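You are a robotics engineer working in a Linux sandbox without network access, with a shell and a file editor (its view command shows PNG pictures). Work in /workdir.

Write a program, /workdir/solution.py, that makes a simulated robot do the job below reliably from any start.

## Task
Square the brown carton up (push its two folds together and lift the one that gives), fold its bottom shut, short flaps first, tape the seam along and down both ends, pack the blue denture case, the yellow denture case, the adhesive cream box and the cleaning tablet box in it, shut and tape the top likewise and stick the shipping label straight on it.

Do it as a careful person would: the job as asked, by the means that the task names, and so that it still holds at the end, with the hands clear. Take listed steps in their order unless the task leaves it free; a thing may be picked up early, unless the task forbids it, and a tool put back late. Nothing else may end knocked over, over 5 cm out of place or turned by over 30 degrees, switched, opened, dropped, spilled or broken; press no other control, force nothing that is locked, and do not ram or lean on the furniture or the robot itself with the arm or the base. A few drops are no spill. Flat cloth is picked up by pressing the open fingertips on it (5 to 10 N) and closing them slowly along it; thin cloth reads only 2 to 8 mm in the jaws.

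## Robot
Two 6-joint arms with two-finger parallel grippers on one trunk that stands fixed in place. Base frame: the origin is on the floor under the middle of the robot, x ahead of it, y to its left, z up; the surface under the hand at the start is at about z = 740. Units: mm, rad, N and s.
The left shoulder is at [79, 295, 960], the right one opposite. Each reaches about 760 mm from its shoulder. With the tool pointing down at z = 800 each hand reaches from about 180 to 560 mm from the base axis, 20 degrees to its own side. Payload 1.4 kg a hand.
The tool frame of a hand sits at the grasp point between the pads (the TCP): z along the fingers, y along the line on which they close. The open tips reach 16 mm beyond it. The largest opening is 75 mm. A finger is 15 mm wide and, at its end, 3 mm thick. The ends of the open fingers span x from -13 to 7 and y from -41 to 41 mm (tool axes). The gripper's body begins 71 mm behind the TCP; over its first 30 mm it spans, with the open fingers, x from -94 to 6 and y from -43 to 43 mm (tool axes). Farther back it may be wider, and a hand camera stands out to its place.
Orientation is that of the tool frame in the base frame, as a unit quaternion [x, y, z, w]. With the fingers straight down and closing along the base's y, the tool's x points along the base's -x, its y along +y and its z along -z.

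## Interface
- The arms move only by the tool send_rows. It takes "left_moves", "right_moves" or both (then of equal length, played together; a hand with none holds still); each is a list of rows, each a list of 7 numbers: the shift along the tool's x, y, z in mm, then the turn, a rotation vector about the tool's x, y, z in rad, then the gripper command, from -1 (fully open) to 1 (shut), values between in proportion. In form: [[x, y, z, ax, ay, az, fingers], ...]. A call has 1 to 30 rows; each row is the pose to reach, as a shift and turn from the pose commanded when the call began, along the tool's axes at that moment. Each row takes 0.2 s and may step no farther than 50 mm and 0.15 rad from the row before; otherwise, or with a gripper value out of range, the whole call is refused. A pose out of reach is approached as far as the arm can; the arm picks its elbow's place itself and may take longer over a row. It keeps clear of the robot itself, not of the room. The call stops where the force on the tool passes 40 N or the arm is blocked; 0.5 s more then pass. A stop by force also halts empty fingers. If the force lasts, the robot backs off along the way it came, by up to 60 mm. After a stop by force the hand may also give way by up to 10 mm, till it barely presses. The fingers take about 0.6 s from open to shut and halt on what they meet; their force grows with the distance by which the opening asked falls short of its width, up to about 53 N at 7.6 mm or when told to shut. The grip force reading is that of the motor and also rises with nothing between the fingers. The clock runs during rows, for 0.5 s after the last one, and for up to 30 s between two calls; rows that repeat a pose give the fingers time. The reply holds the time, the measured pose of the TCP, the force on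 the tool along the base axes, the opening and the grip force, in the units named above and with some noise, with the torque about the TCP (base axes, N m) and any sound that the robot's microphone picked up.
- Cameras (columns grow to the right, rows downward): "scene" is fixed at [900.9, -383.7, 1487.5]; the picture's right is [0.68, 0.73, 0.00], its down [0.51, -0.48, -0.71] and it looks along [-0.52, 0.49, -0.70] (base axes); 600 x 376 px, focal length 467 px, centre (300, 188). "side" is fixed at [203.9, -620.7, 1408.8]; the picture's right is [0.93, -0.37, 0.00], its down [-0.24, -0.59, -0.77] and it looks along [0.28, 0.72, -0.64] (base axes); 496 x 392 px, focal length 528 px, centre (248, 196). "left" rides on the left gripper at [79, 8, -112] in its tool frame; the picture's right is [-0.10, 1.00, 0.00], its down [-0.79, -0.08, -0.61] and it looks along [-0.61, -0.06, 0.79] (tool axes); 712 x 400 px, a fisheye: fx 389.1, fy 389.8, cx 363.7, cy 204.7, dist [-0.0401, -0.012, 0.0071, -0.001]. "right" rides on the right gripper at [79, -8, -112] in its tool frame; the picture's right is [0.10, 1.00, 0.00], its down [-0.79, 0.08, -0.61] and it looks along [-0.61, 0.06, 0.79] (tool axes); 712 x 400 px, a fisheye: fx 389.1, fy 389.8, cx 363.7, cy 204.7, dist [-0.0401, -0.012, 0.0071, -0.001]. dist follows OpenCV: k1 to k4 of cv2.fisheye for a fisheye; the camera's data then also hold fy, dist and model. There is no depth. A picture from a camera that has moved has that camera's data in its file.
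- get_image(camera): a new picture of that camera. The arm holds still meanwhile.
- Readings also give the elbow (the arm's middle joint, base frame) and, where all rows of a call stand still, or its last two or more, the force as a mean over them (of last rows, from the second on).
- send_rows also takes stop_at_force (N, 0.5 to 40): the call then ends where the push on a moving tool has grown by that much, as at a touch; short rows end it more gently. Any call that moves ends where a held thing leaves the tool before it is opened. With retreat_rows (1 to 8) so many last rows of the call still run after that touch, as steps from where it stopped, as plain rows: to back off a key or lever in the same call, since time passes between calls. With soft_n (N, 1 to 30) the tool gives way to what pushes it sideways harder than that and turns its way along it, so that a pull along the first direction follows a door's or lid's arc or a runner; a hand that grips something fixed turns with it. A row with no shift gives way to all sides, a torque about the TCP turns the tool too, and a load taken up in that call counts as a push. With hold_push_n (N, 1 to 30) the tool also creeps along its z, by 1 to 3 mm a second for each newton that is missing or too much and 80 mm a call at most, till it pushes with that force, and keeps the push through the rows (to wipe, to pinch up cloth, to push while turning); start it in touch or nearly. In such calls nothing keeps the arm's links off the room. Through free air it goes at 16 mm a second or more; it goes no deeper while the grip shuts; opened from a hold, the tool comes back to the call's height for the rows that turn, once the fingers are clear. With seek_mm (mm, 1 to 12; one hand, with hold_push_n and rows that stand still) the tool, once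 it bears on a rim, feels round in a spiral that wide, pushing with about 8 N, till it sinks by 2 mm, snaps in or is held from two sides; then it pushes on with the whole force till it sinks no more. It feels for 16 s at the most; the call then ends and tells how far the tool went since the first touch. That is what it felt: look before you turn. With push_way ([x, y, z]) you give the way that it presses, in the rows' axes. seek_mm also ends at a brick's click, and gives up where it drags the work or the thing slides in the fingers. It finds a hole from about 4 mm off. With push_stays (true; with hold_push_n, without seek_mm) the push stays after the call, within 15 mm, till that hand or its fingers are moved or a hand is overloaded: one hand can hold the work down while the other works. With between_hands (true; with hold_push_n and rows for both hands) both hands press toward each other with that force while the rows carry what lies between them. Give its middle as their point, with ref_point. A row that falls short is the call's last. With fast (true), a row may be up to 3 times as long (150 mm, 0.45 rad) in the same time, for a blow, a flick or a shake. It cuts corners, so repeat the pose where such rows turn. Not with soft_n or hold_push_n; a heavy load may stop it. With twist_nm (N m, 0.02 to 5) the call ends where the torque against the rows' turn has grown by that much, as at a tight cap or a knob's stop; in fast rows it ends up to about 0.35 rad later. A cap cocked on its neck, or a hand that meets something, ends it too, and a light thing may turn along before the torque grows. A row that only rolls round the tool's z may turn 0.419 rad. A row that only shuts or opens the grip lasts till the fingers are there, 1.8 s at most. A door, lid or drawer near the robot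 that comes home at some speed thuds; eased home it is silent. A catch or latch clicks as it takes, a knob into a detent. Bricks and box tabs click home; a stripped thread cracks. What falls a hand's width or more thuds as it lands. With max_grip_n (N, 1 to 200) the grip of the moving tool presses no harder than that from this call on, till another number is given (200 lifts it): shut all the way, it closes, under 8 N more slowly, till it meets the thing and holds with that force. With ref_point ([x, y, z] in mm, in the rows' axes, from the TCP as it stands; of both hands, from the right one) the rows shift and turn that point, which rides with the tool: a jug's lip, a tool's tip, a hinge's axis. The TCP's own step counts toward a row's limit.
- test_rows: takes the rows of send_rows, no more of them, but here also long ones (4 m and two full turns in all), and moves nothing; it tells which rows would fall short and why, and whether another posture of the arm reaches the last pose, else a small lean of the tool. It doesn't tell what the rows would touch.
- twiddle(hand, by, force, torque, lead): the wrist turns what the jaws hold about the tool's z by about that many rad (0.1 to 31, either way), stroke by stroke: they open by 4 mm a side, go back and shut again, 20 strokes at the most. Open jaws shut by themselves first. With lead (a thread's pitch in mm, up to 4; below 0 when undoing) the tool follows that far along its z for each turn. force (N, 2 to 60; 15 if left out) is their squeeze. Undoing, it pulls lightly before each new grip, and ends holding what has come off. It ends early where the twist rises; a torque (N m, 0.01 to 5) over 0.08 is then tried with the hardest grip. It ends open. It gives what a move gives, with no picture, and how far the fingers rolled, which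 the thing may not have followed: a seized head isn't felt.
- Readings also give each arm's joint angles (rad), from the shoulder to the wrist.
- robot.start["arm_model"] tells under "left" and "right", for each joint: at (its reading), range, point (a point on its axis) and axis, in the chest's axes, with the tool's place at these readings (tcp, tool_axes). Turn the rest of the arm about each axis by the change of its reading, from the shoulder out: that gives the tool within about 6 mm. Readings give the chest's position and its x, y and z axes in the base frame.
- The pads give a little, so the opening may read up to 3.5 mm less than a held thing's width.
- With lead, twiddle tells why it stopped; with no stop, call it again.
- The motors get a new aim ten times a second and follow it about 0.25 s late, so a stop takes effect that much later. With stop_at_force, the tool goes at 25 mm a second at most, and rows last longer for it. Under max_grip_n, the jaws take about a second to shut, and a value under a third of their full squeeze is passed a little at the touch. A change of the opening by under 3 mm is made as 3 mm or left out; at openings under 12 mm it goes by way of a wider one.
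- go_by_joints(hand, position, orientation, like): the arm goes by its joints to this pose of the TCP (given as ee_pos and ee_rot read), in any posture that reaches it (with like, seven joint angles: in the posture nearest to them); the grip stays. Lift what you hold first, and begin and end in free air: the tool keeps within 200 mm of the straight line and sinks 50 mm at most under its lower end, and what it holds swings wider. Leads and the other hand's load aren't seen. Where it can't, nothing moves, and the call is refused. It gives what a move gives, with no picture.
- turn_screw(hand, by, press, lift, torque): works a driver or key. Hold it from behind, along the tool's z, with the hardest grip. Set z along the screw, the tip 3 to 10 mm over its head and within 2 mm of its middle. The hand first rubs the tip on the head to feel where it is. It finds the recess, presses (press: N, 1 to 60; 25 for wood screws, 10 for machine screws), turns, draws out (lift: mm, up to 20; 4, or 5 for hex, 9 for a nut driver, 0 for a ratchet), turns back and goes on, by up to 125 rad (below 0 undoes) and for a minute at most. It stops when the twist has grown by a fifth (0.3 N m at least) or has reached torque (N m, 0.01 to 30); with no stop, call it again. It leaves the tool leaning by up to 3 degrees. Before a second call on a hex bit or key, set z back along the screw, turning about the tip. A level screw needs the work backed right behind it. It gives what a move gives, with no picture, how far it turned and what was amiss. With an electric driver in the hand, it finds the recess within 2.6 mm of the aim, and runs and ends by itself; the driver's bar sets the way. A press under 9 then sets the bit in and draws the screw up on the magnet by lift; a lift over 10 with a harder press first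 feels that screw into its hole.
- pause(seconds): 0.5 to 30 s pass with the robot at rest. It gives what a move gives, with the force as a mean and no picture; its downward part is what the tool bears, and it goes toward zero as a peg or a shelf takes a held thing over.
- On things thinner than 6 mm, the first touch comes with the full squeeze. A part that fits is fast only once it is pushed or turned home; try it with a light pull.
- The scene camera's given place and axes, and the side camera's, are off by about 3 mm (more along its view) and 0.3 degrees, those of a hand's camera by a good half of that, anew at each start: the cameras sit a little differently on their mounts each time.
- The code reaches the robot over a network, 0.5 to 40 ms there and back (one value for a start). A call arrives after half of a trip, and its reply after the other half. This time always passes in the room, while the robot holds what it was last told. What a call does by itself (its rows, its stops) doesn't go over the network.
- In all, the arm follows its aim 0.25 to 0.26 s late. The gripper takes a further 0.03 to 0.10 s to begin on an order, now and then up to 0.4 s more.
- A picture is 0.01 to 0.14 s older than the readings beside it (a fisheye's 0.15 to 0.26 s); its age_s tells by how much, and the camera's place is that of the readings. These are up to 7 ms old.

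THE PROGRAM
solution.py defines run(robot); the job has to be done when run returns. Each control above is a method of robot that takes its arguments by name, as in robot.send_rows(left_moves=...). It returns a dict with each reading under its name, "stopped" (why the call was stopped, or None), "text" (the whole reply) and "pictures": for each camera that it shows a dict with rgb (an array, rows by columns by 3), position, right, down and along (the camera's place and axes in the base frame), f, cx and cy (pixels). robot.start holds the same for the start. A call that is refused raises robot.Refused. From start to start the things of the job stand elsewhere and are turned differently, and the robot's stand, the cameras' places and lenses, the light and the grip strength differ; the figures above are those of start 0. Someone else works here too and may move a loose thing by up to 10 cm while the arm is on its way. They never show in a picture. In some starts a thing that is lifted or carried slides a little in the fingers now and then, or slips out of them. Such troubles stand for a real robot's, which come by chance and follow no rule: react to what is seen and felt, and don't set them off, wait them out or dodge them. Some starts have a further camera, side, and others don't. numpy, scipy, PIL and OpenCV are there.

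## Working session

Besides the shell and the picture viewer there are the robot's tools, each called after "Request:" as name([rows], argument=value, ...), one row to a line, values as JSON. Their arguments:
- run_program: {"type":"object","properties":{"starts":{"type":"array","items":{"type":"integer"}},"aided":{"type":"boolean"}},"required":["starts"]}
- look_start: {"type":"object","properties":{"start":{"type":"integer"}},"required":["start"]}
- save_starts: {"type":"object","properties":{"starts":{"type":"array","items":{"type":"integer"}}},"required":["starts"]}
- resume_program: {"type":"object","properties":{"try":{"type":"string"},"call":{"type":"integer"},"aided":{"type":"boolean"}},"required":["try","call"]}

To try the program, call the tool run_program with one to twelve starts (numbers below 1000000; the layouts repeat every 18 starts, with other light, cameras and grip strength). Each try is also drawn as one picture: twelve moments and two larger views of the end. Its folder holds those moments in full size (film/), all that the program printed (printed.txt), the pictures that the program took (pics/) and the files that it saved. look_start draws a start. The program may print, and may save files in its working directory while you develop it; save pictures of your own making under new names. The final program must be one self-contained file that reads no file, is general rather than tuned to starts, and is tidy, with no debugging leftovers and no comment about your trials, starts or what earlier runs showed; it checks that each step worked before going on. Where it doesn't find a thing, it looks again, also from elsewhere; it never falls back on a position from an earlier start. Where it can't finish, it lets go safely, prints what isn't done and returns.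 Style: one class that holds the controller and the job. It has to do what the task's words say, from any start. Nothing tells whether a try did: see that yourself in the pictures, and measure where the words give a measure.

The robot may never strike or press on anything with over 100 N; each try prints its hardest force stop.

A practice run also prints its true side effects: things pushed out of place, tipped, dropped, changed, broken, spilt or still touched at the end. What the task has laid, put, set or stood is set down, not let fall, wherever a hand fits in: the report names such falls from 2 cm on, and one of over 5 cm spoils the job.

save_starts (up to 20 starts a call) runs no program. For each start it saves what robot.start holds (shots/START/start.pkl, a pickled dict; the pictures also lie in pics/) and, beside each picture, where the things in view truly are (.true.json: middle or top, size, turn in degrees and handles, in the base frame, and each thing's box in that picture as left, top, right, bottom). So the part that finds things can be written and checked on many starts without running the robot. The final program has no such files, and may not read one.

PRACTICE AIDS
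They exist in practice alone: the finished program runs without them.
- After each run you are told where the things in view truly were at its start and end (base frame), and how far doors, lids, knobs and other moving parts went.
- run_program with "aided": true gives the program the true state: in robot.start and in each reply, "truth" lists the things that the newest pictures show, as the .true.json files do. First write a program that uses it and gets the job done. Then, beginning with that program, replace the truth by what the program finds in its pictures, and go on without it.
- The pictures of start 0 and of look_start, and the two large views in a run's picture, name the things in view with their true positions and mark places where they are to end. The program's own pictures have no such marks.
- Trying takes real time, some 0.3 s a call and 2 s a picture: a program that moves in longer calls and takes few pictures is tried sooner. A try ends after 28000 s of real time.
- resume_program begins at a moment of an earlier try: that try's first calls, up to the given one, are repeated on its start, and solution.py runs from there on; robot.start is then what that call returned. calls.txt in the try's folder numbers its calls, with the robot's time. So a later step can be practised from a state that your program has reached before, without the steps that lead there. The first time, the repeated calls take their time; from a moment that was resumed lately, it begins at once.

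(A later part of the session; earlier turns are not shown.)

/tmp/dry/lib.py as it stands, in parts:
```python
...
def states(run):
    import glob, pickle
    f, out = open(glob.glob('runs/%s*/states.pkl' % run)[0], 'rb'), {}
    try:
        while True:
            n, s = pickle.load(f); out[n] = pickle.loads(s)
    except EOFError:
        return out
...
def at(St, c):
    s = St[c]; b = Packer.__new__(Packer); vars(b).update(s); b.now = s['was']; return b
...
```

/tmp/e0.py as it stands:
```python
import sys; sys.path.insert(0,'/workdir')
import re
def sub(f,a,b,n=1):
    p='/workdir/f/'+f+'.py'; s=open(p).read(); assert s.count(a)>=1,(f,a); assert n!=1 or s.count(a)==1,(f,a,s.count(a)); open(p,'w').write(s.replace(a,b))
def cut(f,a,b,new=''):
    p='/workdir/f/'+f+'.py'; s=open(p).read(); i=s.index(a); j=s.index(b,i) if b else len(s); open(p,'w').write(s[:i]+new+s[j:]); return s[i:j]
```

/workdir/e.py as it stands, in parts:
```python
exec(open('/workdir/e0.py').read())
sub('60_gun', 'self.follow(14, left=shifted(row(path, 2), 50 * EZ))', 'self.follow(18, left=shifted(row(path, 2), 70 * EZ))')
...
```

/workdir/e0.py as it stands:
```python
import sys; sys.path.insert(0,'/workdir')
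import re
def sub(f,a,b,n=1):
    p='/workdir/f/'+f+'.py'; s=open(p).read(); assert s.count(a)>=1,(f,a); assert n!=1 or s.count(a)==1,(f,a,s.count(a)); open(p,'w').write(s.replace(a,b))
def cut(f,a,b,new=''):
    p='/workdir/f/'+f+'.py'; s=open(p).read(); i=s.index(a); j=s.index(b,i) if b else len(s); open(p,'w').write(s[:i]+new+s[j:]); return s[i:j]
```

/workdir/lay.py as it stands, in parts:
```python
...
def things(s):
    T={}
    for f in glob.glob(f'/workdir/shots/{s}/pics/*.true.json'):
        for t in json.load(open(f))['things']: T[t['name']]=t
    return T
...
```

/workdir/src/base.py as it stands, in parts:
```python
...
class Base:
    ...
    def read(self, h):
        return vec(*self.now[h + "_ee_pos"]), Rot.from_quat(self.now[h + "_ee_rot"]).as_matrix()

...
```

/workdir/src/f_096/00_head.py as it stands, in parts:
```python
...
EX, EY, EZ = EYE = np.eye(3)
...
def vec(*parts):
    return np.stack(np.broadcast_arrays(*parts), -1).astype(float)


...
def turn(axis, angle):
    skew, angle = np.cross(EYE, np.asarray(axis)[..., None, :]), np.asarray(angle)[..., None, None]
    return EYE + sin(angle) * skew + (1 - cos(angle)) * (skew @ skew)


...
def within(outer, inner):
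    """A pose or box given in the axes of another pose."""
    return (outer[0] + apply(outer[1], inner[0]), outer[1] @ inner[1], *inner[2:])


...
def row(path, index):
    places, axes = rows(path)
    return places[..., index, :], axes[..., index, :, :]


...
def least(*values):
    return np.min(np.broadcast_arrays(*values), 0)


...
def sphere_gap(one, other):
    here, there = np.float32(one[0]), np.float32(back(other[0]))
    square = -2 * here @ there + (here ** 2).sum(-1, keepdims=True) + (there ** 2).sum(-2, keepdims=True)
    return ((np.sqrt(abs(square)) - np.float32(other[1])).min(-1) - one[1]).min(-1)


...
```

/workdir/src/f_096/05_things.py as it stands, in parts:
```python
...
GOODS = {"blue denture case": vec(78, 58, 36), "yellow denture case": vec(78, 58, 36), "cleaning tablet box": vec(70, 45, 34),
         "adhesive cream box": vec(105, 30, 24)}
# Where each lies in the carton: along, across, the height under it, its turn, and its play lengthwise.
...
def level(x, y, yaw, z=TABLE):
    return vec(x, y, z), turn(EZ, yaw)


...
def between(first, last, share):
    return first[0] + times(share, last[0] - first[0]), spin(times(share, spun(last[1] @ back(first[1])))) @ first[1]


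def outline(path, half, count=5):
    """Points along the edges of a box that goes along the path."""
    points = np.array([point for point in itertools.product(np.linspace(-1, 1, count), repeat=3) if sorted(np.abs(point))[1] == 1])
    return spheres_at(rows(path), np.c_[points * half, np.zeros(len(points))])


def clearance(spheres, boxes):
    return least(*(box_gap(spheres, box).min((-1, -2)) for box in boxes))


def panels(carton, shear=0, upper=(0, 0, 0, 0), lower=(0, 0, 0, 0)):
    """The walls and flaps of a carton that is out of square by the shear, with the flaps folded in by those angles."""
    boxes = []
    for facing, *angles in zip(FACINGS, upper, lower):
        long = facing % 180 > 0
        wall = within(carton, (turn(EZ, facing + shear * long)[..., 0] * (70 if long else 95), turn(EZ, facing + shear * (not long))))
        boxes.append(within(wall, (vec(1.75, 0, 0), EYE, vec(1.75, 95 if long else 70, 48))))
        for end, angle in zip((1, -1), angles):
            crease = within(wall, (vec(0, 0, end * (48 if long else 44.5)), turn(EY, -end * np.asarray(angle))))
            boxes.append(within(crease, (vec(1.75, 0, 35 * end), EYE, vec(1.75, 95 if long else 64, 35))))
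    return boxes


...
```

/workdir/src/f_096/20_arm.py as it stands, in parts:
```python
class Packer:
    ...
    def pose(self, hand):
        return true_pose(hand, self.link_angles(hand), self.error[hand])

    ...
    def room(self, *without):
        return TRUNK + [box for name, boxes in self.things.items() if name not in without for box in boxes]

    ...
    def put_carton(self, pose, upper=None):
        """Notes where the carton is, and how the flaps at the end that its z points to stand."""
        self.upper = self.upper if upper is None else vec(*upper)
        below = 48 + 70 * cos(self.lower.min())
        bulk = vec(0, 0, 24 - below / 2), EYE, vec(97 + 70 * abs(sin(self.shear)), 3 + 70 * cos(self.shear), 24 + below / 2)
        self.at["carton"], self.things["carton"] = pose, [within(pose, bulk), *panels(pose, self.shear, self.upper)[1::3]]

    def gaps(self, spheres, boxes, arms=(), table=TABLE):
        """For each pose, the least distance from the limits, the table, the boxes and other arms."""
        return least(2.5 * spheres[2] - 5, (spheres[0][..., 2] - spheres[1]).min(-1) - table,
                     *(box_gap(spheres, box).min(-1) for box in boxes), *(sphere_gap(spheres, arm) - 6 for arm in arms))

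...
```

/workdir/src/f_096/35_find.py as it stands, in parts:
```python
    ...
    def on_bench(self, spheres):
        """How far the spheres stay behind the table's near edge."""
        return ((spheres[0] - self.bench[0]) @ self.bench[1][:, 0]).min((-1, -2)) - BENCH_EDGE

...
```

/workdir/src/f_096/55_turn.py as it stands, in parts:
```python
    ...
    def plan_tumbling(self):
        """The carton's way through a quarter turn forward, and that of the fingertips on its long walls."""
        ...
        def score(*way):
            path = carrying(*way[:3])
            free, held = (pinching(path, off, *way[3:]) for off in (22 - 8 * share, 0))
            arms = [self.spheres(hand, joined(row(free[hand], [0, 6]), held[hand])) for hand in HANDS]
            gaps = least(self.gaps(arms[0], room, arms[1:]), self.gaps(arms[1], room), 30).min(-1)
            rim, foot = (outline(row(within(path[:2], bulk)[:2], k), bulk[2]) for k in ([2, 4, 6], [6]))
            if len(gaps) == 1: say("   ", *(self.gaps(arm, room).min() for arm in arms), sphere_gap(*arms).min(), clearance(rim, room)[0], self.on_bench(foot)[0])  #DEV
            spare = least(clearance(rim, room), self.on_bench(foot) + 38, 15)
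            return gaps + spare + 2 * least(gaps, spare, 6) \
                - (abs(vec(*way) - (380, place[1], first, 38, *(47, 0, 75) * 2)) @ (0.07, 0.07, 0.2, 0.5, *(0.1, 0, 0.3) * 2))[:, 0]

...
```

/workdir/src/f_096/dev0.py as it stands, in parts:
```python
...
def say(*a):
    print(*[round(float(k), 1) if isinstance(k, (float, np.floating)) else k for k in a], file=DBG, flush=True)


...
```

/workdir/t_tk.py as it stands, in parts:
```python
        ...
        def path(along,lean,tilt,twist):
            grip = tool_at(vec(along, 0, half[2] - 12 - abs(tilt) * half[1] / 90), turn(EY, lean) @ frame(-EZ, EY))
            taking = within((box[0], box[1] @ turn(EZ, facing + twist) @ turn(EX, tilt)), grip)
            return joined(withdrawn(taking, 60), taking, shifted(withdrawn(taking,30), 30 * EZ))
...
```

```bash
cd /workdir && cat f/35_find.py f/50_close.py
```

```text
    def get_bearings(self):
        """Looks the table over, learns from the pictures how the arms are off, and finds everything."""
        views = [self.view(camera) for camera in (*HANDS, "scene")]
        self.balance(views)
        x, y, yaw = self.find("carton", flat_panels, views)
        flat = self.fit("carton", flat_panels, (x, y, wrap(yaw, 180)), (25, 25, 8), views)[0]
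        bench = self.find_bench(views, flat + (24, 14, -5), (35, 40, 20))
        self.things["clutter"], views = [within(self.bench, (vec(100, 0, 0), EYE, vec(260, 420, 80)))], []
        for hand in HANDS:
            self.watch(OTHER[hand], self.on_top(0, -230 * SIDE[hand]))
            views += self.survey(hand)
        self.calibrate(views)
        self.goal = {hand: self.pose(hand) for hand in HANDS}
        self.watch("right", self.on_top(0, -230))
        del self.things["clutter"]
        fixed = self.look(*self.offset)
        self.balance(views + fixed)
        flat = self.fit("carton", flat_panels, flat, (35, 35, 8), views)[0]
        for view in fixed:
            seen, quality = self.fit("carton", flat_panels, flat, (20, 20, 0), [view])
            self.offset[view["camera"]] = (flat - seen) * (quality > SEEN and size(flat - seen) < 25)
            say("offset", view["camera"], flat - seen, "%.2f" % quality)  #DEV
        self.find_bench(views[::2], bench, (35, 40, 12))
        TRUTH.update(EVER)  #DEV
        for name in ("label", "gun", *GOODS):
            self.spot(name, views)
        self.put_carton(lying(level(*flat), 2))
        self.judge("carton", 1)  #DEV

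    def on_top(self, u, v):
        return self.bench[0] + self.bench[1] @ vec(u, v, 0)

    def on_bench(self, spheres):
        """How far the spheres stay behind the table's near edge."""
        return ((spheres[0] - self.bench[0]) @ self.bench[1][:, 0]).min((-1, -2)) - BENCH_EDGE

    def best_fit(self, name, model, guesses, spans, views):
        """The first good fit near one of the guesses or, failing that, wherever the thing shows best."""
        anywhere = ((*self.find(name, lambda *place: model(*place, *guess[3:]), views), *guess[3:]) for guess in guesses)
        fits = []
        for guess in itertools.chain(guesses, anywhere):
            fits.append(self.fit(name, model, guess, spans, views))
            if fits[-1][1] > WELL_SEEN and len(fits) >= len(guesses):
                break
        return max(fits, key=lambda found: found[1])

    def spot(self, name, views):
        """Notes where a loose thing lies; tells whether it is seen."""
        def pose(x, y, yaw):
            return level(x, y, yaw, TABLE + SHAPES[name][1])

        known = placing(self.at.get(name, self.bench))
        (x, y, yaw), quality = self.best_fit(name, lambda *place: shape(name, pose(*place)), [known], (15, 15, 60 if name in GOODS else 20), views)
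        if quality > GLIMPSED or name not in self.at:
            self.put(name, pose(x, y, known[2] + wrap(yaw - known[2], 360 if name == "gun" else 180)))
        self.judge(name, quality)  #DEV
        return quality > GLIMPSED

    def spot_carton(self, views):
        """Notes how the carton stands or lies, as expected or as it may, with its shear and its upper flaps; tells whether it is seen."""
        states = [(self.at["carton"], self.shear), *self.maybe]
        stances = np.array([pose[1] for pose, _ in states])
        ends = vec(*(49 + 70 * cos(flaps.min()) for flaps in (self.lower, self.upper))).clip(51)

        def pose(x, y, yaw, state, shear):
            axes = stances[np.int32(state)]
            half = vec(98.5, 3.5 + 70 * cos(shear), ends[np.int32(axes[..., 2, 2] < 0)])
            return vec(x, y, TABLE + (abs(axes[..., 2, :]) * half).sum(-1)), turn(EZ, wrap(yaw, 180)) @ axes

        def model(*state):
            return panels(pose(*state[:5]), state[4], state[5:], self.lower)

        guesses = [(*place[:2], 0, state, shear, *self.upper) for state, ((place, _), shear) in enumerate(states)]
        found, quality = self.best_fit("carton", model, guesses, (25, 25, 12, 0, 20, *[25 * (stances[0, 2, 2] > 0.9)] * 4), views)
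        if quality > SEEN:
            self.shear, self.maybe = found[4] if found[4] > -82 else -88, []
            self.put_carton(pose(*found[:4], self.shear), found[5:])
        self.judge("carton", quality)  #DEV
        return quality > SEEN

    def seek(self, name):
        """Looks for the thing with the free hands, where it is expected and then over the whole table."""
        free = [hand for hand in HANDS if not self.push[hand][0].any() and not self.held[hand]]
        for target, far in (self.at[name][0], 400), *((self.on_top(60, v), 500) for v in (0, -200, 200)):
            for hand in sorted(free, key=lambda hand: SIDE[hand] * (self.goal[hand][0] - target)[1]):
                self.watch(hand, target, far=far)
            views = self.look()
            if self.spot_carton(views) if name == "carton" else self.spot(name, views):
                return views
        raise RuntimeError(f"the {name} isn't found")

    def approach(self, name, plan):
        """Brings a hand to the start of a plan for a loose thing, anew if that has moved. Gives the plan with its path set by a last look."""
        for _ in range(5):
            before, (hand, opening, path, *rest) = self.at[name], plan()
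            self.make_way(hand, path)
            self.travel(hand, row(path, 0), opening)
            if not self.spot(name, self.look(hand)):
                self.seek(name)
            if apart(before, self.at[name]) < 16:
                if apart(self.goal[hand], row(path, 0)) > 5:
                    self.travel(hand, row(path, 0), opening)
                return hand, within(self.at[name], within(inverse(before), path)), *rest
        raise RuntimeError(f"the {name} doesn't stay in its place")

    def insist(self, attempt, done, trouble, tries=3):
        """Makes the attempt and looks at the carton, until it is done."""
        while not done():
            if not tries:
                raise RuntimeError(trouble)
            self.stage(trouble)  #DEV
            attempt()
            self.seek("carton")
            tries -= 1

    def check_grip(self, *hands):
        if min(self.now[hand + "_opening"] for hand in hands) < 1.2:
            raise RuntimeError("a flap isn't in the jaws")

    # Folding

    def carton_room(self, x, y, yaw):
        """How much room the standing carton has on its way to that place."""
        *pose, half = body(self.at["carton"], 118)
        way, room = between(pose, level(x, y, yaw, pose[0][2]), vec(0.3, 0.65, 1)), self.room("carton")
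        corners = np.hstack([outline(box[:2], box[2], 2)[0] for box in room]), 0
        return least(clearance(outline(way, half, 9), room), clearance(corners, [(*way, half)]), self.on_bench(outline(row(way, [-1]), half, 2)) + 30)

    def set_carton(self, target):
        """One hand takes the standing carton by a long flap and sets it there."""
        share, lift, out = np.array([(0, 0, 110), (0, 0, 52), (0, 4, 52), (0.33, 4, 52), (0.67, 4, 52), (1, 4, 52), (1, 0, 52), (1, 0, 115)]).T
        way, room, plans = shifted(between(self.at["carton"], target, share), times(lift, EZ)), self.room("carton"), []
        for hand, facing, side in itertools.product(HANDS, FACINGS[1::2], (-1, 1)):
            def gripping(slant, along):
                return flap_grip(way, facing, self.upper[facing // 90], slant, along, out, side)

            def score(slant, along):
                spheres = self.spheres(hand, gripping(slant, along), 45)
                return least(self.gaps(spheres, room).min(-1), clearance(spheres, map(flap, [way] * 2, FACINGS[::2], self.upper[::2])) + 10, 25) \
                    - (abs(slant) / 8 + abs(along) / 4)[:, 0]

            grip, best = search(score, (-60, 60), (-50, 50), crowd=24, rounds=4)
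            plans.append((best, hand, gripping(*grip)))
        best, hand, path = max(plans, key=lambda plan: plan[0])
        say("set", placing(target), hand, best)  #DEV
        self.make_way(hand, path, outline(way, vec(97, 72, 118)))
        self.travel(hand, row(path, 0), 45)
        self.follow(20, **{hand: row(path, 1)})
        self.jaws(hand, 0)
        self.check_grip(hand)
        self.show("gripped", hand[0])  #DEV
        self.move(10, **{hand: row(path, slice(2, 7))})
        self.settle(hand)
        self.show("set", hand[0])  #DEV
        self.jaws(hand, 30)
        self.move(**{hand: row(path, -1)})
        self.put_carton(target)

    def bring_carton(self, target):
        self.insist(lambda: self.set_carton(target), lambda: apart(self.at["carton"], target) < 25, "the carton doesn't get to its place")

    def spread_long_flaps(self):
        """Bends both long flaps outward, so that they are out of the short ones' way."""
        carton, first = self.at["carton"], dict(zip(HANDS, self.upper[1::2]))
        room = self.room("carton") + self.things["carton"][1::2]

        def gripping(hand, slant, along, side):
            return flap_grip(carton, 90 * SIDE[hand], vec(first[hand], first[hand], -42, SPREAD, SPREAD), slant, along, vec(105, 52, 52, 52, 110), side)

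        def arm(hand, *way):
            spheres = self.spheres(hand, gripping(hand, *way), 36)
            return spheres, least(self.gaps(spheres, room), 20).min(-1) - np.abs(vec(*way)).sum((-1, -2)) / 40

        ways = self.plan_pair(arm, (-50, 50), (-50, 50), (-1, 1))

        def hands(k):
            return {hand: row(gripping(hand, *way), k) for hand, way in ways.items()}

        self.travel_both(hands(0), 45)
        self.settle(*HANDS, rounds=1)
        self.move(8, **hands(1))
        self.opening.update(left=0, right=0)
        self.move(**hands([1] * 4))
        self.check_grip(*HANDS)
        self.move(**hands(2))
        self.show("spread", "lr", carton)  #DEV
        self.relax(*HANDS)
        self.move(**hands(3))
        self.opening.update(left=30, right=30)
        self.move(**hands([3, 3, 3, 3, 4]))
        self.put_carton(carton, (self.upper[0], SPREAD, self.upper[2], SPREAD))

    def open_wide(self):
        self.insist(self.spread_long_flaps, lambda: self.upper[1::2].max() < -6, "the long flaps don't stay out")

    def fold_short_flaps(self):
        """A hand to each flap, so that their pushes cancel. They go well past level, as the card springs back."""
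        self.bring_carton(self.taping_place())
        self.open_wide()
        carton, room, facing = self.at["carton"], self.room("carton") + self.things["carton"][2::2], {"left": 0, "right": 180}
        folding, out = np.r_[-20, -32, np.linspace(-20, 121, 13)], np.r_[92, 62, np.linspace(53, 47, 13)]

        def pushing(hand, x, y, roll, dx, dy):
            share = np.linspace(0, 1, 15)
            return tool_at(on_flap(carton, facing[hand], folding, 0, out), leaning(x + share * dx + (out - 60).clip(0) / 3, y + share * dy, roll))

        def arm(hand, *way):
            spheres = self.spheres(hand, pushing(hand, *way))
            gaps = least(self.gaps(spheres, room), self.slant_gaps(spheres, *(flap(carton, end, folding.clip(-5)) for end in (0, 180))), 18)
            return spheres, gaps.min(-1) - (np.hypot(*way[:2]) / 5 + np.hypot(*way[3:]) / 30)[:, 0]

        ways = self.plan_pair(arm, (-40, 60), (-60, 60), (-180, 180), (-30, 30), (-30, 30))

        def hands(k):
            return {hand: row(pushing(hand, *way), k) for hand, way in ways.items()}

        self.travel_both(hands(0), 0)
        self.follow(25, **hands([0, 1]))
        for k, angle in enumerate(folding[2:], 2):
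            for hand in HANDS:
                self.press(hand, -np.clip(angle / 3, 0, 4.5) * flap(carton, facing[hand], angle)[1][:, 0])
            if not self.follow(20, **hands(k)):
                break
        self.call("pause", seconds=8)
        self.show("short %d" % folding[k], "lr", carton)  #DEV
        self.relax(*HANDS)
        self.move(20, **hands([*range(k, min(k, 5), -1), 0]))
        self.put_carton(carton, np.where((1, 0, 1, 0), 0.6 * max(angle, 0), self.upper))

    def fold_long_flaps(self, target):
        """The right hand sets the carton to the target by its right flap and rolls that over the short flaps, which the left keeps down.
        Then the left hand folds the other flap."""
        carton, room, (_, last, _, spread) = self.at["carton"], self.room("carton"), self.upper
        rolled, folding = np.linspace(spread, 60, 4), np.linspace(last - 20, 97, 12)
        yielding = np.interp(folding, (-5, 15, 35), (60, 52, 43))

        def spanning(sideways, lean, across):
            return within(target, tool_at(vec(0, across, np.full(4, 42)), turn(EX, sideways) @ turn(EY, lean) @ frame(-EZ, EX)))

        def pushing(along, x, y, roll, dx, dy):
            share = np.linspace(0, 1, 12)
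            return tool_at(on_flap(target, 90, folding, along, 54), leaning(x + share * dx, y + share * dy, roll))

        def first(slant, where, *span):
            free = joined(flap_grip(carton, -90, spread, slant, where, vec(100, 52)), flap_grip(target, -90, 44, slant, where, vec(52, 115)))
            right, left = self.spheres("right", flap_grip(target, -90, rolled, slant, where), 4), self.spheres("left", spanning(*span), 75)
            return least(self.gaps(self.spheres("right", free, 45), room).min(-1), self.gaps(right, room, [left]).min(-1), 20,
                         box_gap(right, body(target)).min((-1, -2)) + 12, self.gaps(left, room).min(-1),
                         self.gaps(left, [flap(target, 90, last), flap(target, -90, rolled)]).min(-1) + 5) \
                - (abs(where / 20) + abs(span[1] / 3) + abs(span[2] / 20))[:, 0]

        def second(*way):
            left, right = self.spheres("left", pushing(*way)), self.spheres("right", rolling(yielding), 4)
            gaps = least(self.gaps(left, room, [right]), self.slant_gaps(left, flap(target, 90, folding.clip(last - 5))), 18)
            return gaps.min(-1) - (abs(way[0]) / 10 + np.hypot(*way[1:3]) / 6 + np.hypot(*way[4:]) / 30)[:, 0]

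        def rolling(angle, out=52, place=target):
            return flap_grip(place, -90, angle, slant, where, out)

        (slant, where, *span), best = search(first, (20, 75), (-75, -20), (-45, 10), (-4, 4), (0, 40))
        say("long", vec(slant, where, *span), best)  #DEV
        way, best = search(second, (-70, 0), (-40, 60), (-60, 60), (-180, 180), (-30, 30), (-30, 30))
        say("second", way, best)  #DEV
        holding, path = row(spanning(*span), 0), pushing(*way)
        self.make_way("right", joined(rolling(spread, 100, carton), rolling(spread)))
        self.travel("right", rolling(spread, 100, carton), 45)
        self.follow(20, right=rolling(spread, 52, carton))
        self.jaws("right", 0)
        self.check_grip("right")
        self.show("gripped", "r", carton)  #DEV
        self.move(10, right=joined(shifted(self.goal["right"], 3 * EZ), shifted(rolling(spread), 3 * EZ), rolling(spread)))
        self.settle("right")
        self.show("set", "r", target)  #DEV
        self.put_carton(target)
        if spread < 15:
            self.travel("left", withdrawn(holding, 125), 75)
            self.follow(25, left=withdrawn(holding, 25))
            self.follow(10, left=holding)
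            self.settle("left", rounds=1)
            self.show("shorts", "l", target)  #DEV
            self.follow(16, left=holding, right=rolling(rolled[1:]))
            self.show("roll", "lr", target)  #DEV
            self.relax("left")
            self.move(left=withdrawn(holding, 125))
        self.put_carton(target, (80, last, 80, 60))
        self.travel("left", shifted(row(path, 0), 20 * target[1][:, 1]), 0)
        self.settle("left", rounds=1)
        self.show("outside", "lr", target)  #DEV
        for k, angle in enumerate(folding):
            force = np.clip((angle - last) / 2, 0, 6) * flap(target, 90, angle)[1][:, 0]
            self.press("left", -force)
            self.press("right", force * (1, 1, 0))
            self.move(20, left=row(path, k), right=rolling(yielding[k]))
            self.correct("left")
            self.show("push %d" % angle, "lr", target)  #DEV
        self.relax("right")
        self.jaws("right", 25)
        self.move(right=rolling(vec(40, 25), 115))
        self.show("both", "lr", target)  #DEV
        self.relax("left")
        self.move(left=joined(row(path, [10, 8, 6]), shifted(row(path, 6), 70 * EZ)))
        self.put_carton(target, (80, 52, 80, 32))

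    def hold_shut(self):
        """The right hand comes down on the rims of both long flaps."""
        carton = self.at["carton"]
        path = across_seam(carton, 15, vec(11, -4, -32, -20, 0), vec(100, 72, 60, 34, 0), vec(60, 60, 56, 44, 38))
        self.make_way("right", path)
        self.travel("right", row(path, 0), 14)
        for k in range(1, 5):
            self.follow(12, right=row(path, k))
            self.show("down", "r", carton)  #DEV
        self.relax("right")
        self.press("right", -11 * EZ, HEEL)
        self.settle("right", rounds=1)
        self.follow(12, right=row(path, -1))
        self.put_carton(carton, np.full(4, 90))
        self.show("hold", "r", carton)  #DEV

    def lift_off(self):
        """The right hand leaves the seam, straight up from where it is."""
        self.relax("right")
        self.move(right=shifted(self.pose("right"), apply(self.at["carton"][1], vec(0, vec(0, 0, 0, -93), vec(4, 4, 28, 55)))))

    def fold_flaps(self):
        if self.upper[3] < 15:
            self.insist(self.fold_short_flaps, lambda: self.upper[::2].min() > 50, "the short flaps don't stay folded")
        self.stage("long flaps")  #DEV
        self.station = self.taping_place()
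        self.fold_long_flaps(self.station)

    def shut_end(self):
        """Folds the flaps in, the short ones first, and has the right hand hold them all down."""
        def folded():
            return self.upper.min() > 70 or self.upper[1::2].min() > 15 and apart(self.at["carton"], self.station) < 45

        self.insist(self.fold_flaps, folded, "the long flaps don't stay folded")
        self.stage("hold")  #DEV
        self.hold_shut()
        self.seek("carton")
        if self.upper.min() < 70:
            raise RuntimeError("the long flaps don't shut")
```

```bash
cd /workdir && cat f/60_gun.py; python3 dg.py 096 | cut -c1-220
```

```text
    # The tape gun

    def gun_reach(self, gun, *facings):
        """How much room the left hand has to take the gun those ways round."""
        grips = joined(*(withdrawn(within(gun, gun_grip(facing)), vec(0, 70)) for facing in facings))
        return self.gaps(self.spheres("left", grips, 55), self.room("gun"), table=TABLE - 20).min(-1)

    def take_gun(self, facing):
        def plan():
            if self.gun_reach(self.at["gun"], facing) < -18:
                raise RuntimeError("the tape gun is out of reach")
            return "left", 55, withdrawn(within(self.at["gun"], gun_grip(facing)), vec(70, 30, 0))

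        for _ in range(4):
            _, path = self.approach("gun", plan)
            self.follow(15, left=row(path, [0, 1]))
            self.move(5, left=row(path, 2))
            self.show("at gun", "l", self.at["gun"])  #DEV
            self.jaws("left", 0)
            self.hold("left", "gun", shifted(inverse(gun_grip(facing)), (self.pose("left")[0] - self.goal["left"][0]) * EZ))
            self.follow(18, left=shifted(row(path, 2), 70 * EZ))
            if self.grips("left"):
                return
            self.hold("left", None)
            self.move(left=row(path, 0))
            self.seek("gun")
        raise RuntimeError("the tape gun can't be taken")

    def check_gun(self, views):
        """Sees with the hand's own camera how far the gun has slid in the jaws, and with the other's how its roller has swung.
        Tells whether it sits well enough for taping."""
        def seat(slid, sunk, swung):
            return within((vec(slid, 0, sunk), turn(EY, swung)), self.seat["left"])

        def seen(name, *off):
            return shape(name, within(self.pose("left"), seat(*off)))

        if not self.grips("left"):
            raise RuntimeError("the tape gun has left the jaws")
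        own, other = ([{**view, "clear": view["clear nearby"]}] for view in views[:2])
        (slid, *_), quality = self.fit("gun", lambda *off: seen("gun", *off), (0, 0, 0), (12, 6, 12), own, [])
        slid *= quality > FAINT
        first = quality  #DEV
        fits = (self.fit("tape", lambda swung: seen("tape", slid, 0, swung), [guess], [span], other, []) for guess, span in ((0, 7), (-19, 12)))
        swung = next((found[0] for found, quality in fits if quality > GLIMPSED), 0)
        if abs(swung) < 6:
            self.hold("left", "gun", seat(slid, 0, swung))
        g, t = within(self.pose("left"), self.seat["left"]), TRUTH.get("red tape gun")  #DEV
        e0, e1 = ((vec(*t["centre"]) - g[0]) @ g[1], (vec(*t["handles"][0]) - g[0]) @ g[1]) if t else (EX, -EX)  #DEV
        say("  held", self.calls, slid, "q%d" % (100 * first), swung, "true x", e0[0] - 2.4, "roller", e0[2] + (e0[2] - e1[2]) * 142 / (e0[0] - e1[0]))  #DEV
        return abs(swung) < 6

    def ready_gun(self):
        """Lays the gun where the left hand can take it the other way round, as it must for taping."""
        def score(*where):
            gun = within(self.bench, level(*where, SHAPES["gun"][1]))
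            laid = spheres_at(gun, GUN_SPHERES)
            return least(self.gun_reach(gun, 1, -1), clearance(laid, self.room("gun")), self.on_bench(spheres_at(gun, GUN_SPHERES[3:])), 15) \
                + ((laid[0] - self.bench[0]) @ self.bench[1][:, 1]).min((-1, -2)) / 10

        if self.gun_home is None or self.gun_reach(self.at["gun"], 1) < -4:
            where, best = search(score, (-110, 80), (150, 340), (-90, -10))
            self.stage("gun rest %s %d" % (where, best))  #DEV
            self.take_gun(-1)
            self.gun_home = self.gun_home or self.at["gun"]
            self.lay("left", within(self.bench, level(*where, SHAPES["gun"][1])))

    def return_gun(self):
        self.stage("return gun")  #DEV
        self.take_gun(-1)
        self.lay("left", self.gun_home)
        self.seek("gun")
        if apart(self.at["gun"], self.gun_home) > 25:
            raise RuntimeError("the tape gun isn't back in its place")

    def taping_room(self, carton, swing):
        """How much room the gun and the left arm have along the seam."""
        gun, room = gun_on(carton, *np.vstack(list(SEAM.values())).T[:3], swing), self.room("carton")
        return least(self.gaps(self.spheres("left", within(gun, gun_grip(1)), laden=False), room).min(-1), clearance(spheres_at(gun, GUN_SPHERES), room))

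    def taping_place(self):
        """A place for the carton, at which the left hand can draw the gun over it and the right hand can hold it."""
        room, high = self.room("carton"), self.at["carton"][0][2]
        taking = all_of(self.spheres("left", joined(*(within(self.at["gun"], gun_grip(facing)) for facing in (1, -1))), 55, False))

        def score(x, y, yaw, swing):
            place = level(x, y, yaw, high)
            holder = self.spheres("right", across_seam(place, vec(15, 15, -15), vec(-30, 92, 14), vec(60, 50, 0), vec(58, 38, 38)), 14)
            gaps = vec(self.taping_room(place, swing) + 5, self.gaps(holder, room).min(-1) + 12, self.carton_room(x, y, yaw),
                       clearance(taking, [body(place, 100)])).clip(max=35)
            if len(x) == 1: say("   ", gaps[0])  #DEV
            return gaps.min(-1) + gaps.mean(-1) - (np.hypot(x - 390, y - 40) / 20 + abs(yaw - 28) / 5 + abs(holder_skew(place)) / 1.5 + swing)[:, 0]

        where, best = search(score, (300, 500), (-120, 260), (0, 45), (0, 12), crowd=48, rounds=12)
        say("station", where, best); score(*where[:, None, None])  #DEV
        return level(*where[:3], high)

    def tape(self):
        """Draws the gun up the near end, along the seam and down the far end, and tips it there to cut.
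        Tells how often the tape was heard to run on each of the three."""
        def gun(*where):
            swings = np.arange(13)
            swing = np.argmax(least(self.taping_room(self.at["carton"], swings[:, None]), 10) - swings / 2)
            self.swing = swing  #DEV
            return self.holding("left", gun_on(self.at["carton"], *where, swing))

        def roll(part):
            self.heard = ""
            for *where, along, up in SEAM[part]:
                self.press("left", self.at["carton"][1] @ vec(along, 0, up), within(self.seat["left"], (ROLLER, EYE))[0])
                self.follow(12 if along or up else 25, left=gun(*where))
                self.show("tape", "l", self.at["carton"])  #DEV
                if self.behind("left") > 40 or not self.grips("left"):
                    raise RuntimeError("the tape gun doesn't go along the seam")
            sounds.append(self.heard.replace("heard: ", "").replace("rip", "r").replace("snap", "S")); say("swing", self.swing) if self.swing and "end" in part else 0  #DEV
            return self.heard.count("rip")

        def bring():
            for _ in range(4):
                self.travel("left", gun(*SEAM["near end"][0][:3]))
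                self.settle(*HANDS, rounds=1)
                views = self.look()
                if self.check_gun(views):
                    return self.spot_carton(views[1:])
                self.stage("REGRIP")  #DEV
                self.lay("left", self.at["gun"])
                self.take_gun(1)
            raise RuntimeError("the tape gun droops in the jaws")

        sounds = []  #DEV
        near = top = 0
        for spare in 2, 1, 0:
            bring()
            near += roll("near end")
            felt = within(inverse(self.at["carton"]), (self.point("left", self.push["left"][1]), EYE))[0][0] - SEAM["near end"][-1][0]
            self.put_carton(within(self.at["carton"], (np.clip(felt, 0, 12) * EX, EYE)))
            top += roll("near top")
            if top > 1 and near >= spare:
                break
            self.relax("left")
            self.move(left=gun(vec(-40, -40, -135), vec(64, 85, 85), 85))
        else:
            raise RuntimeError("the tape doesn't stick")
        self.lift_off()
        top += roll("top")
        self.move(right=across_seam(self.at["carton"], -15, vec(100, 14), vec(50, 25)))
        self.follow(12, right=across_seam(self.at["carton"], -15, 14, 3))
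        self.press("right", -11 * EZ, HEEL)
        self.settle("right", rounds=1)
        self.spot_carton(self.look("right", *self.offset))
        far = roll("far end") + roll("cut")
        self.relax("left")
        self.move(left=gun(vec(114, 150, 150), vec(12, 12, 90), 58))
        self.lift_off()
        say("TAPED", " / ".join(sounds))  #DEV
        return vec(near, top, far)

    def close_end(self):
        """Shuts and tapes the upper end; goes over it again while tape is missing and more still sticks."""
        laid = 0
        for _ in range(3):
            self.ready_gun()
            self.shut_end()
            self.stage("take gun")  #DEV
            self.take_gun(1)
            self.stage("tape")  #DEV
            more = self.tape()
            laid += more
            self.lay("left", self.at["gun"])
            self.seek("carton")
            if self.upper.min() > 70 and all(laid >= ((2, 10, 2) if more.any() else (1, 7, 1))):
                return self.put_carton(self.at["carton"], np.full(4, 90))
        raise RuntimeError("the tape doesn't hold")
== 144 (L0): Sq91 {MOVED 93 cleaning tablet box [ 48. -32. 0.] 0 [423, 98]} G143 Up165 |L187 sh187 mv187 sp205 lo249 ho304 g326 t339 <2/3/8/2/0S> Tu436 Tu464 {MOVED 486 brown carton [ 7. -12. 0.] -3 [238, 310]} sp491 T50
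== 145 (L1): Sq91 G146 Up168 |L191 sh191 mv191 sp209 lo253 ho308 g330 t343 <2/2/0S/1/1S> ho442 g464 t477 <2/3/7/2/0S> Tu575 Tu603 {MOVED 625 brown carton [ 21. -24. 0.] -5 [228, 311]} sp630 Y645 mv645 B691 B724 T758 T805
== 146 (L2): Sq91 {121 stopped in row 1 (right hand): the arm was blocked (hand on something } Sq132 {161 stopped in row 1 (right hand): the arm was blocked (hand on something } Sq172 Sq206 G257 Up279 {MOVED 294 brown ca
== 147 (L3): Sq91 {MOVED 138 brown carton [ 4. -14. 0.] -1 [292, 238]} G145 Up167 |L190 sh190 mv190 sp208 lo250 ho305 g328 t341 <2/2/8/2/0S> Tu438 Tu467 sp495 B510 {MOVED 515 blue denture case [-22. -22. 0.] 0 [75, 542]}
== 148 (L4): Sq91 G144 Up166 |L189 sh189 mv189 sp207 lo251 ho307 g329 t342 <1/3/2S/3/8/2/1S> Tu469 Tu497 sp524 Y539 mv539 Y588 T618 mv618 T667 B698 mv698 B748 C779 |L808 sh808 mv808 lo855 ho910 g932 {941 stopped in row 1
== 151 (L7): Sq90 G146 Up168 |L191 sh191 mv191 sp209 lo251 ho306 g328 t341 <2/2/8/1/1S> Tu438 Tu466 {MOVED 488 brown carton [ 4. -23. 0.] 0 [226, 306]} sp493 T508 B538 mv538 B588 {MOVED 593 blue denture case [-24. -43. 0
== 152 (L8): Sq91 G143 Up165 |L188 sh188 mv188 sp206 lo250 ho305 g327 t340 <2/2/8/2/1S> Tu437 Tu465 sp493 T508 B539 Y570 C599 |L628 sh628 mv628 lo672 ho727 g749 t763 <2/3/8/2/2SS> La862 rg963 END992
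== 153 (L9): Sq91 G144 Up166 |L189 sh189 mv189 sp207 lo249 ho304 g327 t340 <2/3/8/2/1S> Tu437 {MOVED 460 brown carton [ 16. -12. 0.] -6 [228, 278]} Tu465 {MOVED 487 brown carton [-1. 24. 0.] 0 [241, 272]} sp492 B507 mv50
== 156 (L12): Sq92 G147 Up169 |L192 sh192 mv192 sp210 lo252 ho309 g331 t345 <1/3S/2S/3/8/1/1S> Tu476 Tu505 
   !!556 TROUBLE the carton isn't found
   
   !!590 TROUBLE the carton isn't found
   
   !!624 TROUBLE the carton isn't found
   
   !!658 TROUBLE the carton isn't found
   
   !!662 FAILED the carton isn't found
   rg662 END691
== 157 (L13): Sq91 Sq130 G185 Up207 |L230 sh230 mv230 sp248 lo294 ho350 g372 t385 <2/2/8/2/1S> Tu482 {MOVED 506 brown carton [-14. 19. 0.] 6 [238, 258]} Tu511 {MOVED 533 brown carton [ 21. -20. 0.] -5 [220, 308]} sp538 B
== 159 (L15): Sq91 G145 Up167 |L190 sh190 mv190 sp208 lo252 ho308 g330 t343 <1/2/1/3S/8/2/0S> Tu471 Tu500 {MOVED 522 brown carton [-1. 20. 0.] 1 [245, 299]} sp527 B542 Y572 mv572 T623 C653 |L682 sh682 mv682 lo726 ho781 g
== 174 (L12): Sq91 Sq127 {MOVED 167 brown carton [ -4. -13. 0.] -3 [290, 241]} G174 Up196 |L219 sh219 mv219 sp237 lo281 ho339 {BLOCKED 350 26.4} g361 t375 <2/3/7/2/1S> Tu475 Tu503 {506 left hand out of reach, approached 
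   !!509 TROUBLE the left arm is stopped on its way
   {513 left hand out of reach, approached as far as the arm can: row 1 (row 1} Tu524 {527 left hand out of reach, approached as far as the arm can: row 7 (row 7} {529 left hand out of reach, approached as far as the arm
   !!530 TROUBLE the left arm is stopped on its way
   Tu543 {546 left hand out of reach, approached as far as the arm can: row 14 (row } {548 left hand out of reach, approached as far as the arm can: row 2 (row 2} 
   !!549 TROUBLE the left arm is stopped on its way
   {553 left hand out of reach, approached as far as the arm can: row 1 (row 1} Tu563 {566 left hand out of reach, approached as far as the arm can: row 9 (row 9} {568 left hand out of reach, approached as far as the arm
   !!569 TROUBLE the left arm is stopped on its way
   
   !!575 FAILED the left arm is stopped on its way
   rg575 END604
```

```bash
cd /workdir && cat > e1.py <<'E'
exec(open('/workdir/e0.py').read())
sub('05_things','''def panels(carton,''','''def box_room(path, half, boxes):
    """How far a box that goes along the path stays from those boxes."""
    corners = np.hstack([outline(box[:2], box[2], 2)[0] for box in boxes]), 0
    return least(clearance(outline(path, half, 7), boxes), clearance(corners, [(*path, half)]))


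def panels(carton,''')
sub('50_close','''        way, room = between(pose, level(x, y, yaw, pose[0][2]), vec(0.3, 0.65, 1)), self.room("carton")
        corners = np.hstack([outline(box[:2], box[2], 2)[0] for box in room]), 0
        return least(clearance(outline(way, half, 9), room), clearance(corners, [(*way, half)]), self.on_bench(outline(row(way, [-1]), half, 2)) + 30)
''','''        way = between(pose, level(x, y, yaw, pose[0][2]), vec(0.3, 0.65, 1))
        return least(box_room(way, half, self.room("carton")), self.on_bench(outline(row(way, [-1]), half, 2)) + 30)
''')
sub('55_turn','''            rim, foot = (outline(row(within(path[:2], bulk)[:2], k), bulk[2]) for k in ([2, 4, 6], [6]))
            if len(gaps) == 1: say("   ", *(self.gaps(arm, room).min() for arm in arms), sphere_gap(*arms).min(), clearance(rim, room)[0], self.on_bench(foot)[0])  #DEV
            spare = least(clearance(rim, room), self.on_bench(foot) + 38, 15)
''','''            box = row(within(path[:2], bulk)[:2], [2, 4, 6])
            if len(gaps) == 1: say("   ", *(self.gaps(arm, room).min() for arm in arms), box_room(box, bulk[2], room)[0], self.on_bench(outline(row(box, [-1]), bulk[2], 2))[0])  #DEV
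            spare = least(box_room(box, bulk[2], room), self.on_bench(outline(row(box, [-1]), bulk[2], 2)) + 38, 15)
''')
E
python3 e1.py; cat lib.py | head -60; cat > t_p2.py <<'E'
from t_dry import *
St=states('096_start174'); 
for gone in (0,1):
  b=at(St,504)
  if gone: b.things['adhesive cream box']=[]
  P=b.at['carton']
  for x,y,dyaw in ((340,217,0),(370,217,0),(370,217,-14),(400,230,0),(400,260,0),(380,170,0),(400,170,-10)):
    print(gone,x,y,dyaw,end=' ')
    b.put_carton((vec(x,y,P[0][2]),turn(EZ,dyaw)@P[1])); b.plan_tumbling()
E
./r.sh 0 11 >/dev/null; python3 t_p2.py
```

```text
"""Loads the dev build for offline tests."""
import sys, subprocess, json
import fake
import solution as S
from solution import *
S.DBG = sys.stdout
def packer(s=5):
    return Packer(fake.Fake(s))
def views(run):
    import glob, pickle
    f, out = open(glob.glob('runs/%s/views.pkl' % run)[0], 'rb'), []
    try:
        while True:
            v = pickle.load(f); v['rgb'] = cv2.imdecode(v.pop('png'), 1); v['clear'] = cv2.imdecode(v['clear'], 0)
            v['planes'] = cv2.split(sharpened(v['rgb'])); out.append(v)
            v['T'] = {t['name'].replace('brown carton ', ''): t for t in v.pop('truth') or []}
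    except EOFError:
        return out
def draw(v, boxes=(), scale=1):
    im = cv2.resize((v['rgb'] * (0.55 + 0.45 * v['clear'][..., None]) + (1 - v['clear'][..., None]) * vec(0, 0, 50)).astype(np.uint8), None, fx=scale, fy=scale, interpolation=cv2.INTER_CUBIC)
    for box in boxes:
        C = within(box[:2], (CORNERS * box[2], EYE))[0]
        for i in range(8):
            for k in (1, 2, 4):
                if not i & k: cv2.polylines(im, [(((to_pixels(v, np.linspace(C[i], C[i | k], 9)) + .5) * scale - .5).clip(-3000, 3000) * 8).astype(np.int32)], False, (0, 255, 0), 1, cv2.LINE_AA, 3)
    return im
def states(run):
    import glob, pickle
    f, out = open(glob.glob('runs/%s*/states.pkl' % run)[0], 'rb'), {}
    try:
        while True:
            n, s = pickle.load(f); out[n] = pickle.loads(s)
    except EOFError:
        return out
def truth(s):
    import glob
    T = {}
    for f in glob.glob('shots/%d/pics/*.true.json' % s):
        t = json.load(open(f))
        for x in (t if isinstance(t, list) else t['things']): T[x['name'].replace('brown carton ', '')] = x
    return T
def flat_of(T):
    f = T['front bottom flap']; v = vec(*f['axis']) * (1, 1, 0); v = unit(v); u = np.cross(v, EZ); c = vec(*f['pivot']) + 48 * u - 70 * v; c[2] = 740
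    return c, turn(EZ, heading(u))
def layout(s):
    import pickle
    b = packer(s); T = truth(s); flat = flat_of(T); b.bench = pickle.load(open('bench.pkl', 'rb'))[s]
    for n in GOODS: b.put(n, (vec(*T[n]['centre']), turn(EZ, T[n]['yaw'])))
    L = T['shipping label']; R = turn(EZ, L['yaw']); d = R[:, 1] * np.sign(R[:, 1] @ flat[1][:, 0])
    b.put('label', (vec(*L['centre']), turn(EZ, heading(d))))
    g = T.get('red tape gun'); b.put('gun', (vec(*g['centre']), turn(EZ, g['yaw'])) if g else within(b.bench, (vec(45, 282, 29), turn(EZ, 5))))
    b.things.update({n: [within(b.bench, x)] for n, x in FURNITURE.items()})
    b.put_carton(lying(flat, 2))
    return b
def shot(s):
    import pickle
    return pickle.load(open('shots/%d/start.pkl' % s, 'rb'))
def sheet(ims, cols, path='v/a.png', scale=1):
    h, w = max(i.shape[0] for i in ims), max(i.shape[1] for i in ims); out = np.zeros((h * -(-len(ims) // cols), w * cols, 3), np.uint8)
    for k, i in enumerate(ims): out[k // cols * h:k // cols * h + i.shape[0], k % cols * w:k % cols * w + i.shape[1]] = i
0 340 217 0 pinch 34.6 [401.9 224.3  24.8  26.2  30.5 172.4  48.7  44.8  97.9  69.5] -5.7
    5.0 5.6 3.5 25.0
0 370 217 0 pinch 34.6 [372.2 221.3  27.2  28.3  30.2 156.9  67.8  41.  101.1  68.2] 25.5
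    13.6 13.3 13.9 2.4
0 370 217 -14 pinch 20.6 [373.8 226.8  13.5  33.9  33.5 159.5  45.9  33.6 107.4  68.7] 38.8
0 400 230 0 pinch 34.6 [359.6 232.3  14.7  38.   30.  155.4  50.9  37.9 109.1  68.4] 39.6
0 400 260 0 pinch 34.6 [333.6 235.9  21.3  32.6  30.5 155.2  60.3  38.5 108.2  69.2] 38.0
0 380 170 0 pinch 34.6 [348.8 209.2  23.2  34.   33.  156.9  64.9  41.9 106.3  73.2] 32.8
    23.8 24.0 12.1 -26.3
0 400 170 -10 pinch 24.6 [348.9 213.4  20.4  32.2  33.5 154.7  63.8  40.3 106.6  74.8] 35.1
1 340 217 0 pinch 24.6 [399.5 183.7  20.9  34.8  30.1 173.1  45.   30.8 101.7  68.7] 1.1
    15.0 16.9 2.1 -5.9
1 370 217 0 pinch 24.6 [377.4 195.8  17.4  37.1  31.8 166.5  45.   33.7 107.3  69.2] 39.8
1 370 217 -14 pinch 10.6 [377.7 201.4  15.7  31.3  30.1 155.1  54.8  41.3 109.   73. ] 42.4
1 400 230 0 pinch 24.6 [369.2 228.8  13.6  35.8  32.9 156.7  48.6  35.1 107.7  69.3] 40.7
1 400 260 0 pinch 24.6 [368.1 224.1  15.2  36.3  33.8 157.3  49.8  35.3 108.   69.1] 39.1
1 380 170 0 pinch 24.6 [376.3 191.9  18.6  35.9  31.5 158.5  50.7  36.8 107.9  69.8] 41.6
1 400 170 -10 pinch 14.6 [373.  194.5  15.8  34.4  30.1 155.8  54.3  37.2 109.8  70.6] 42.6
```

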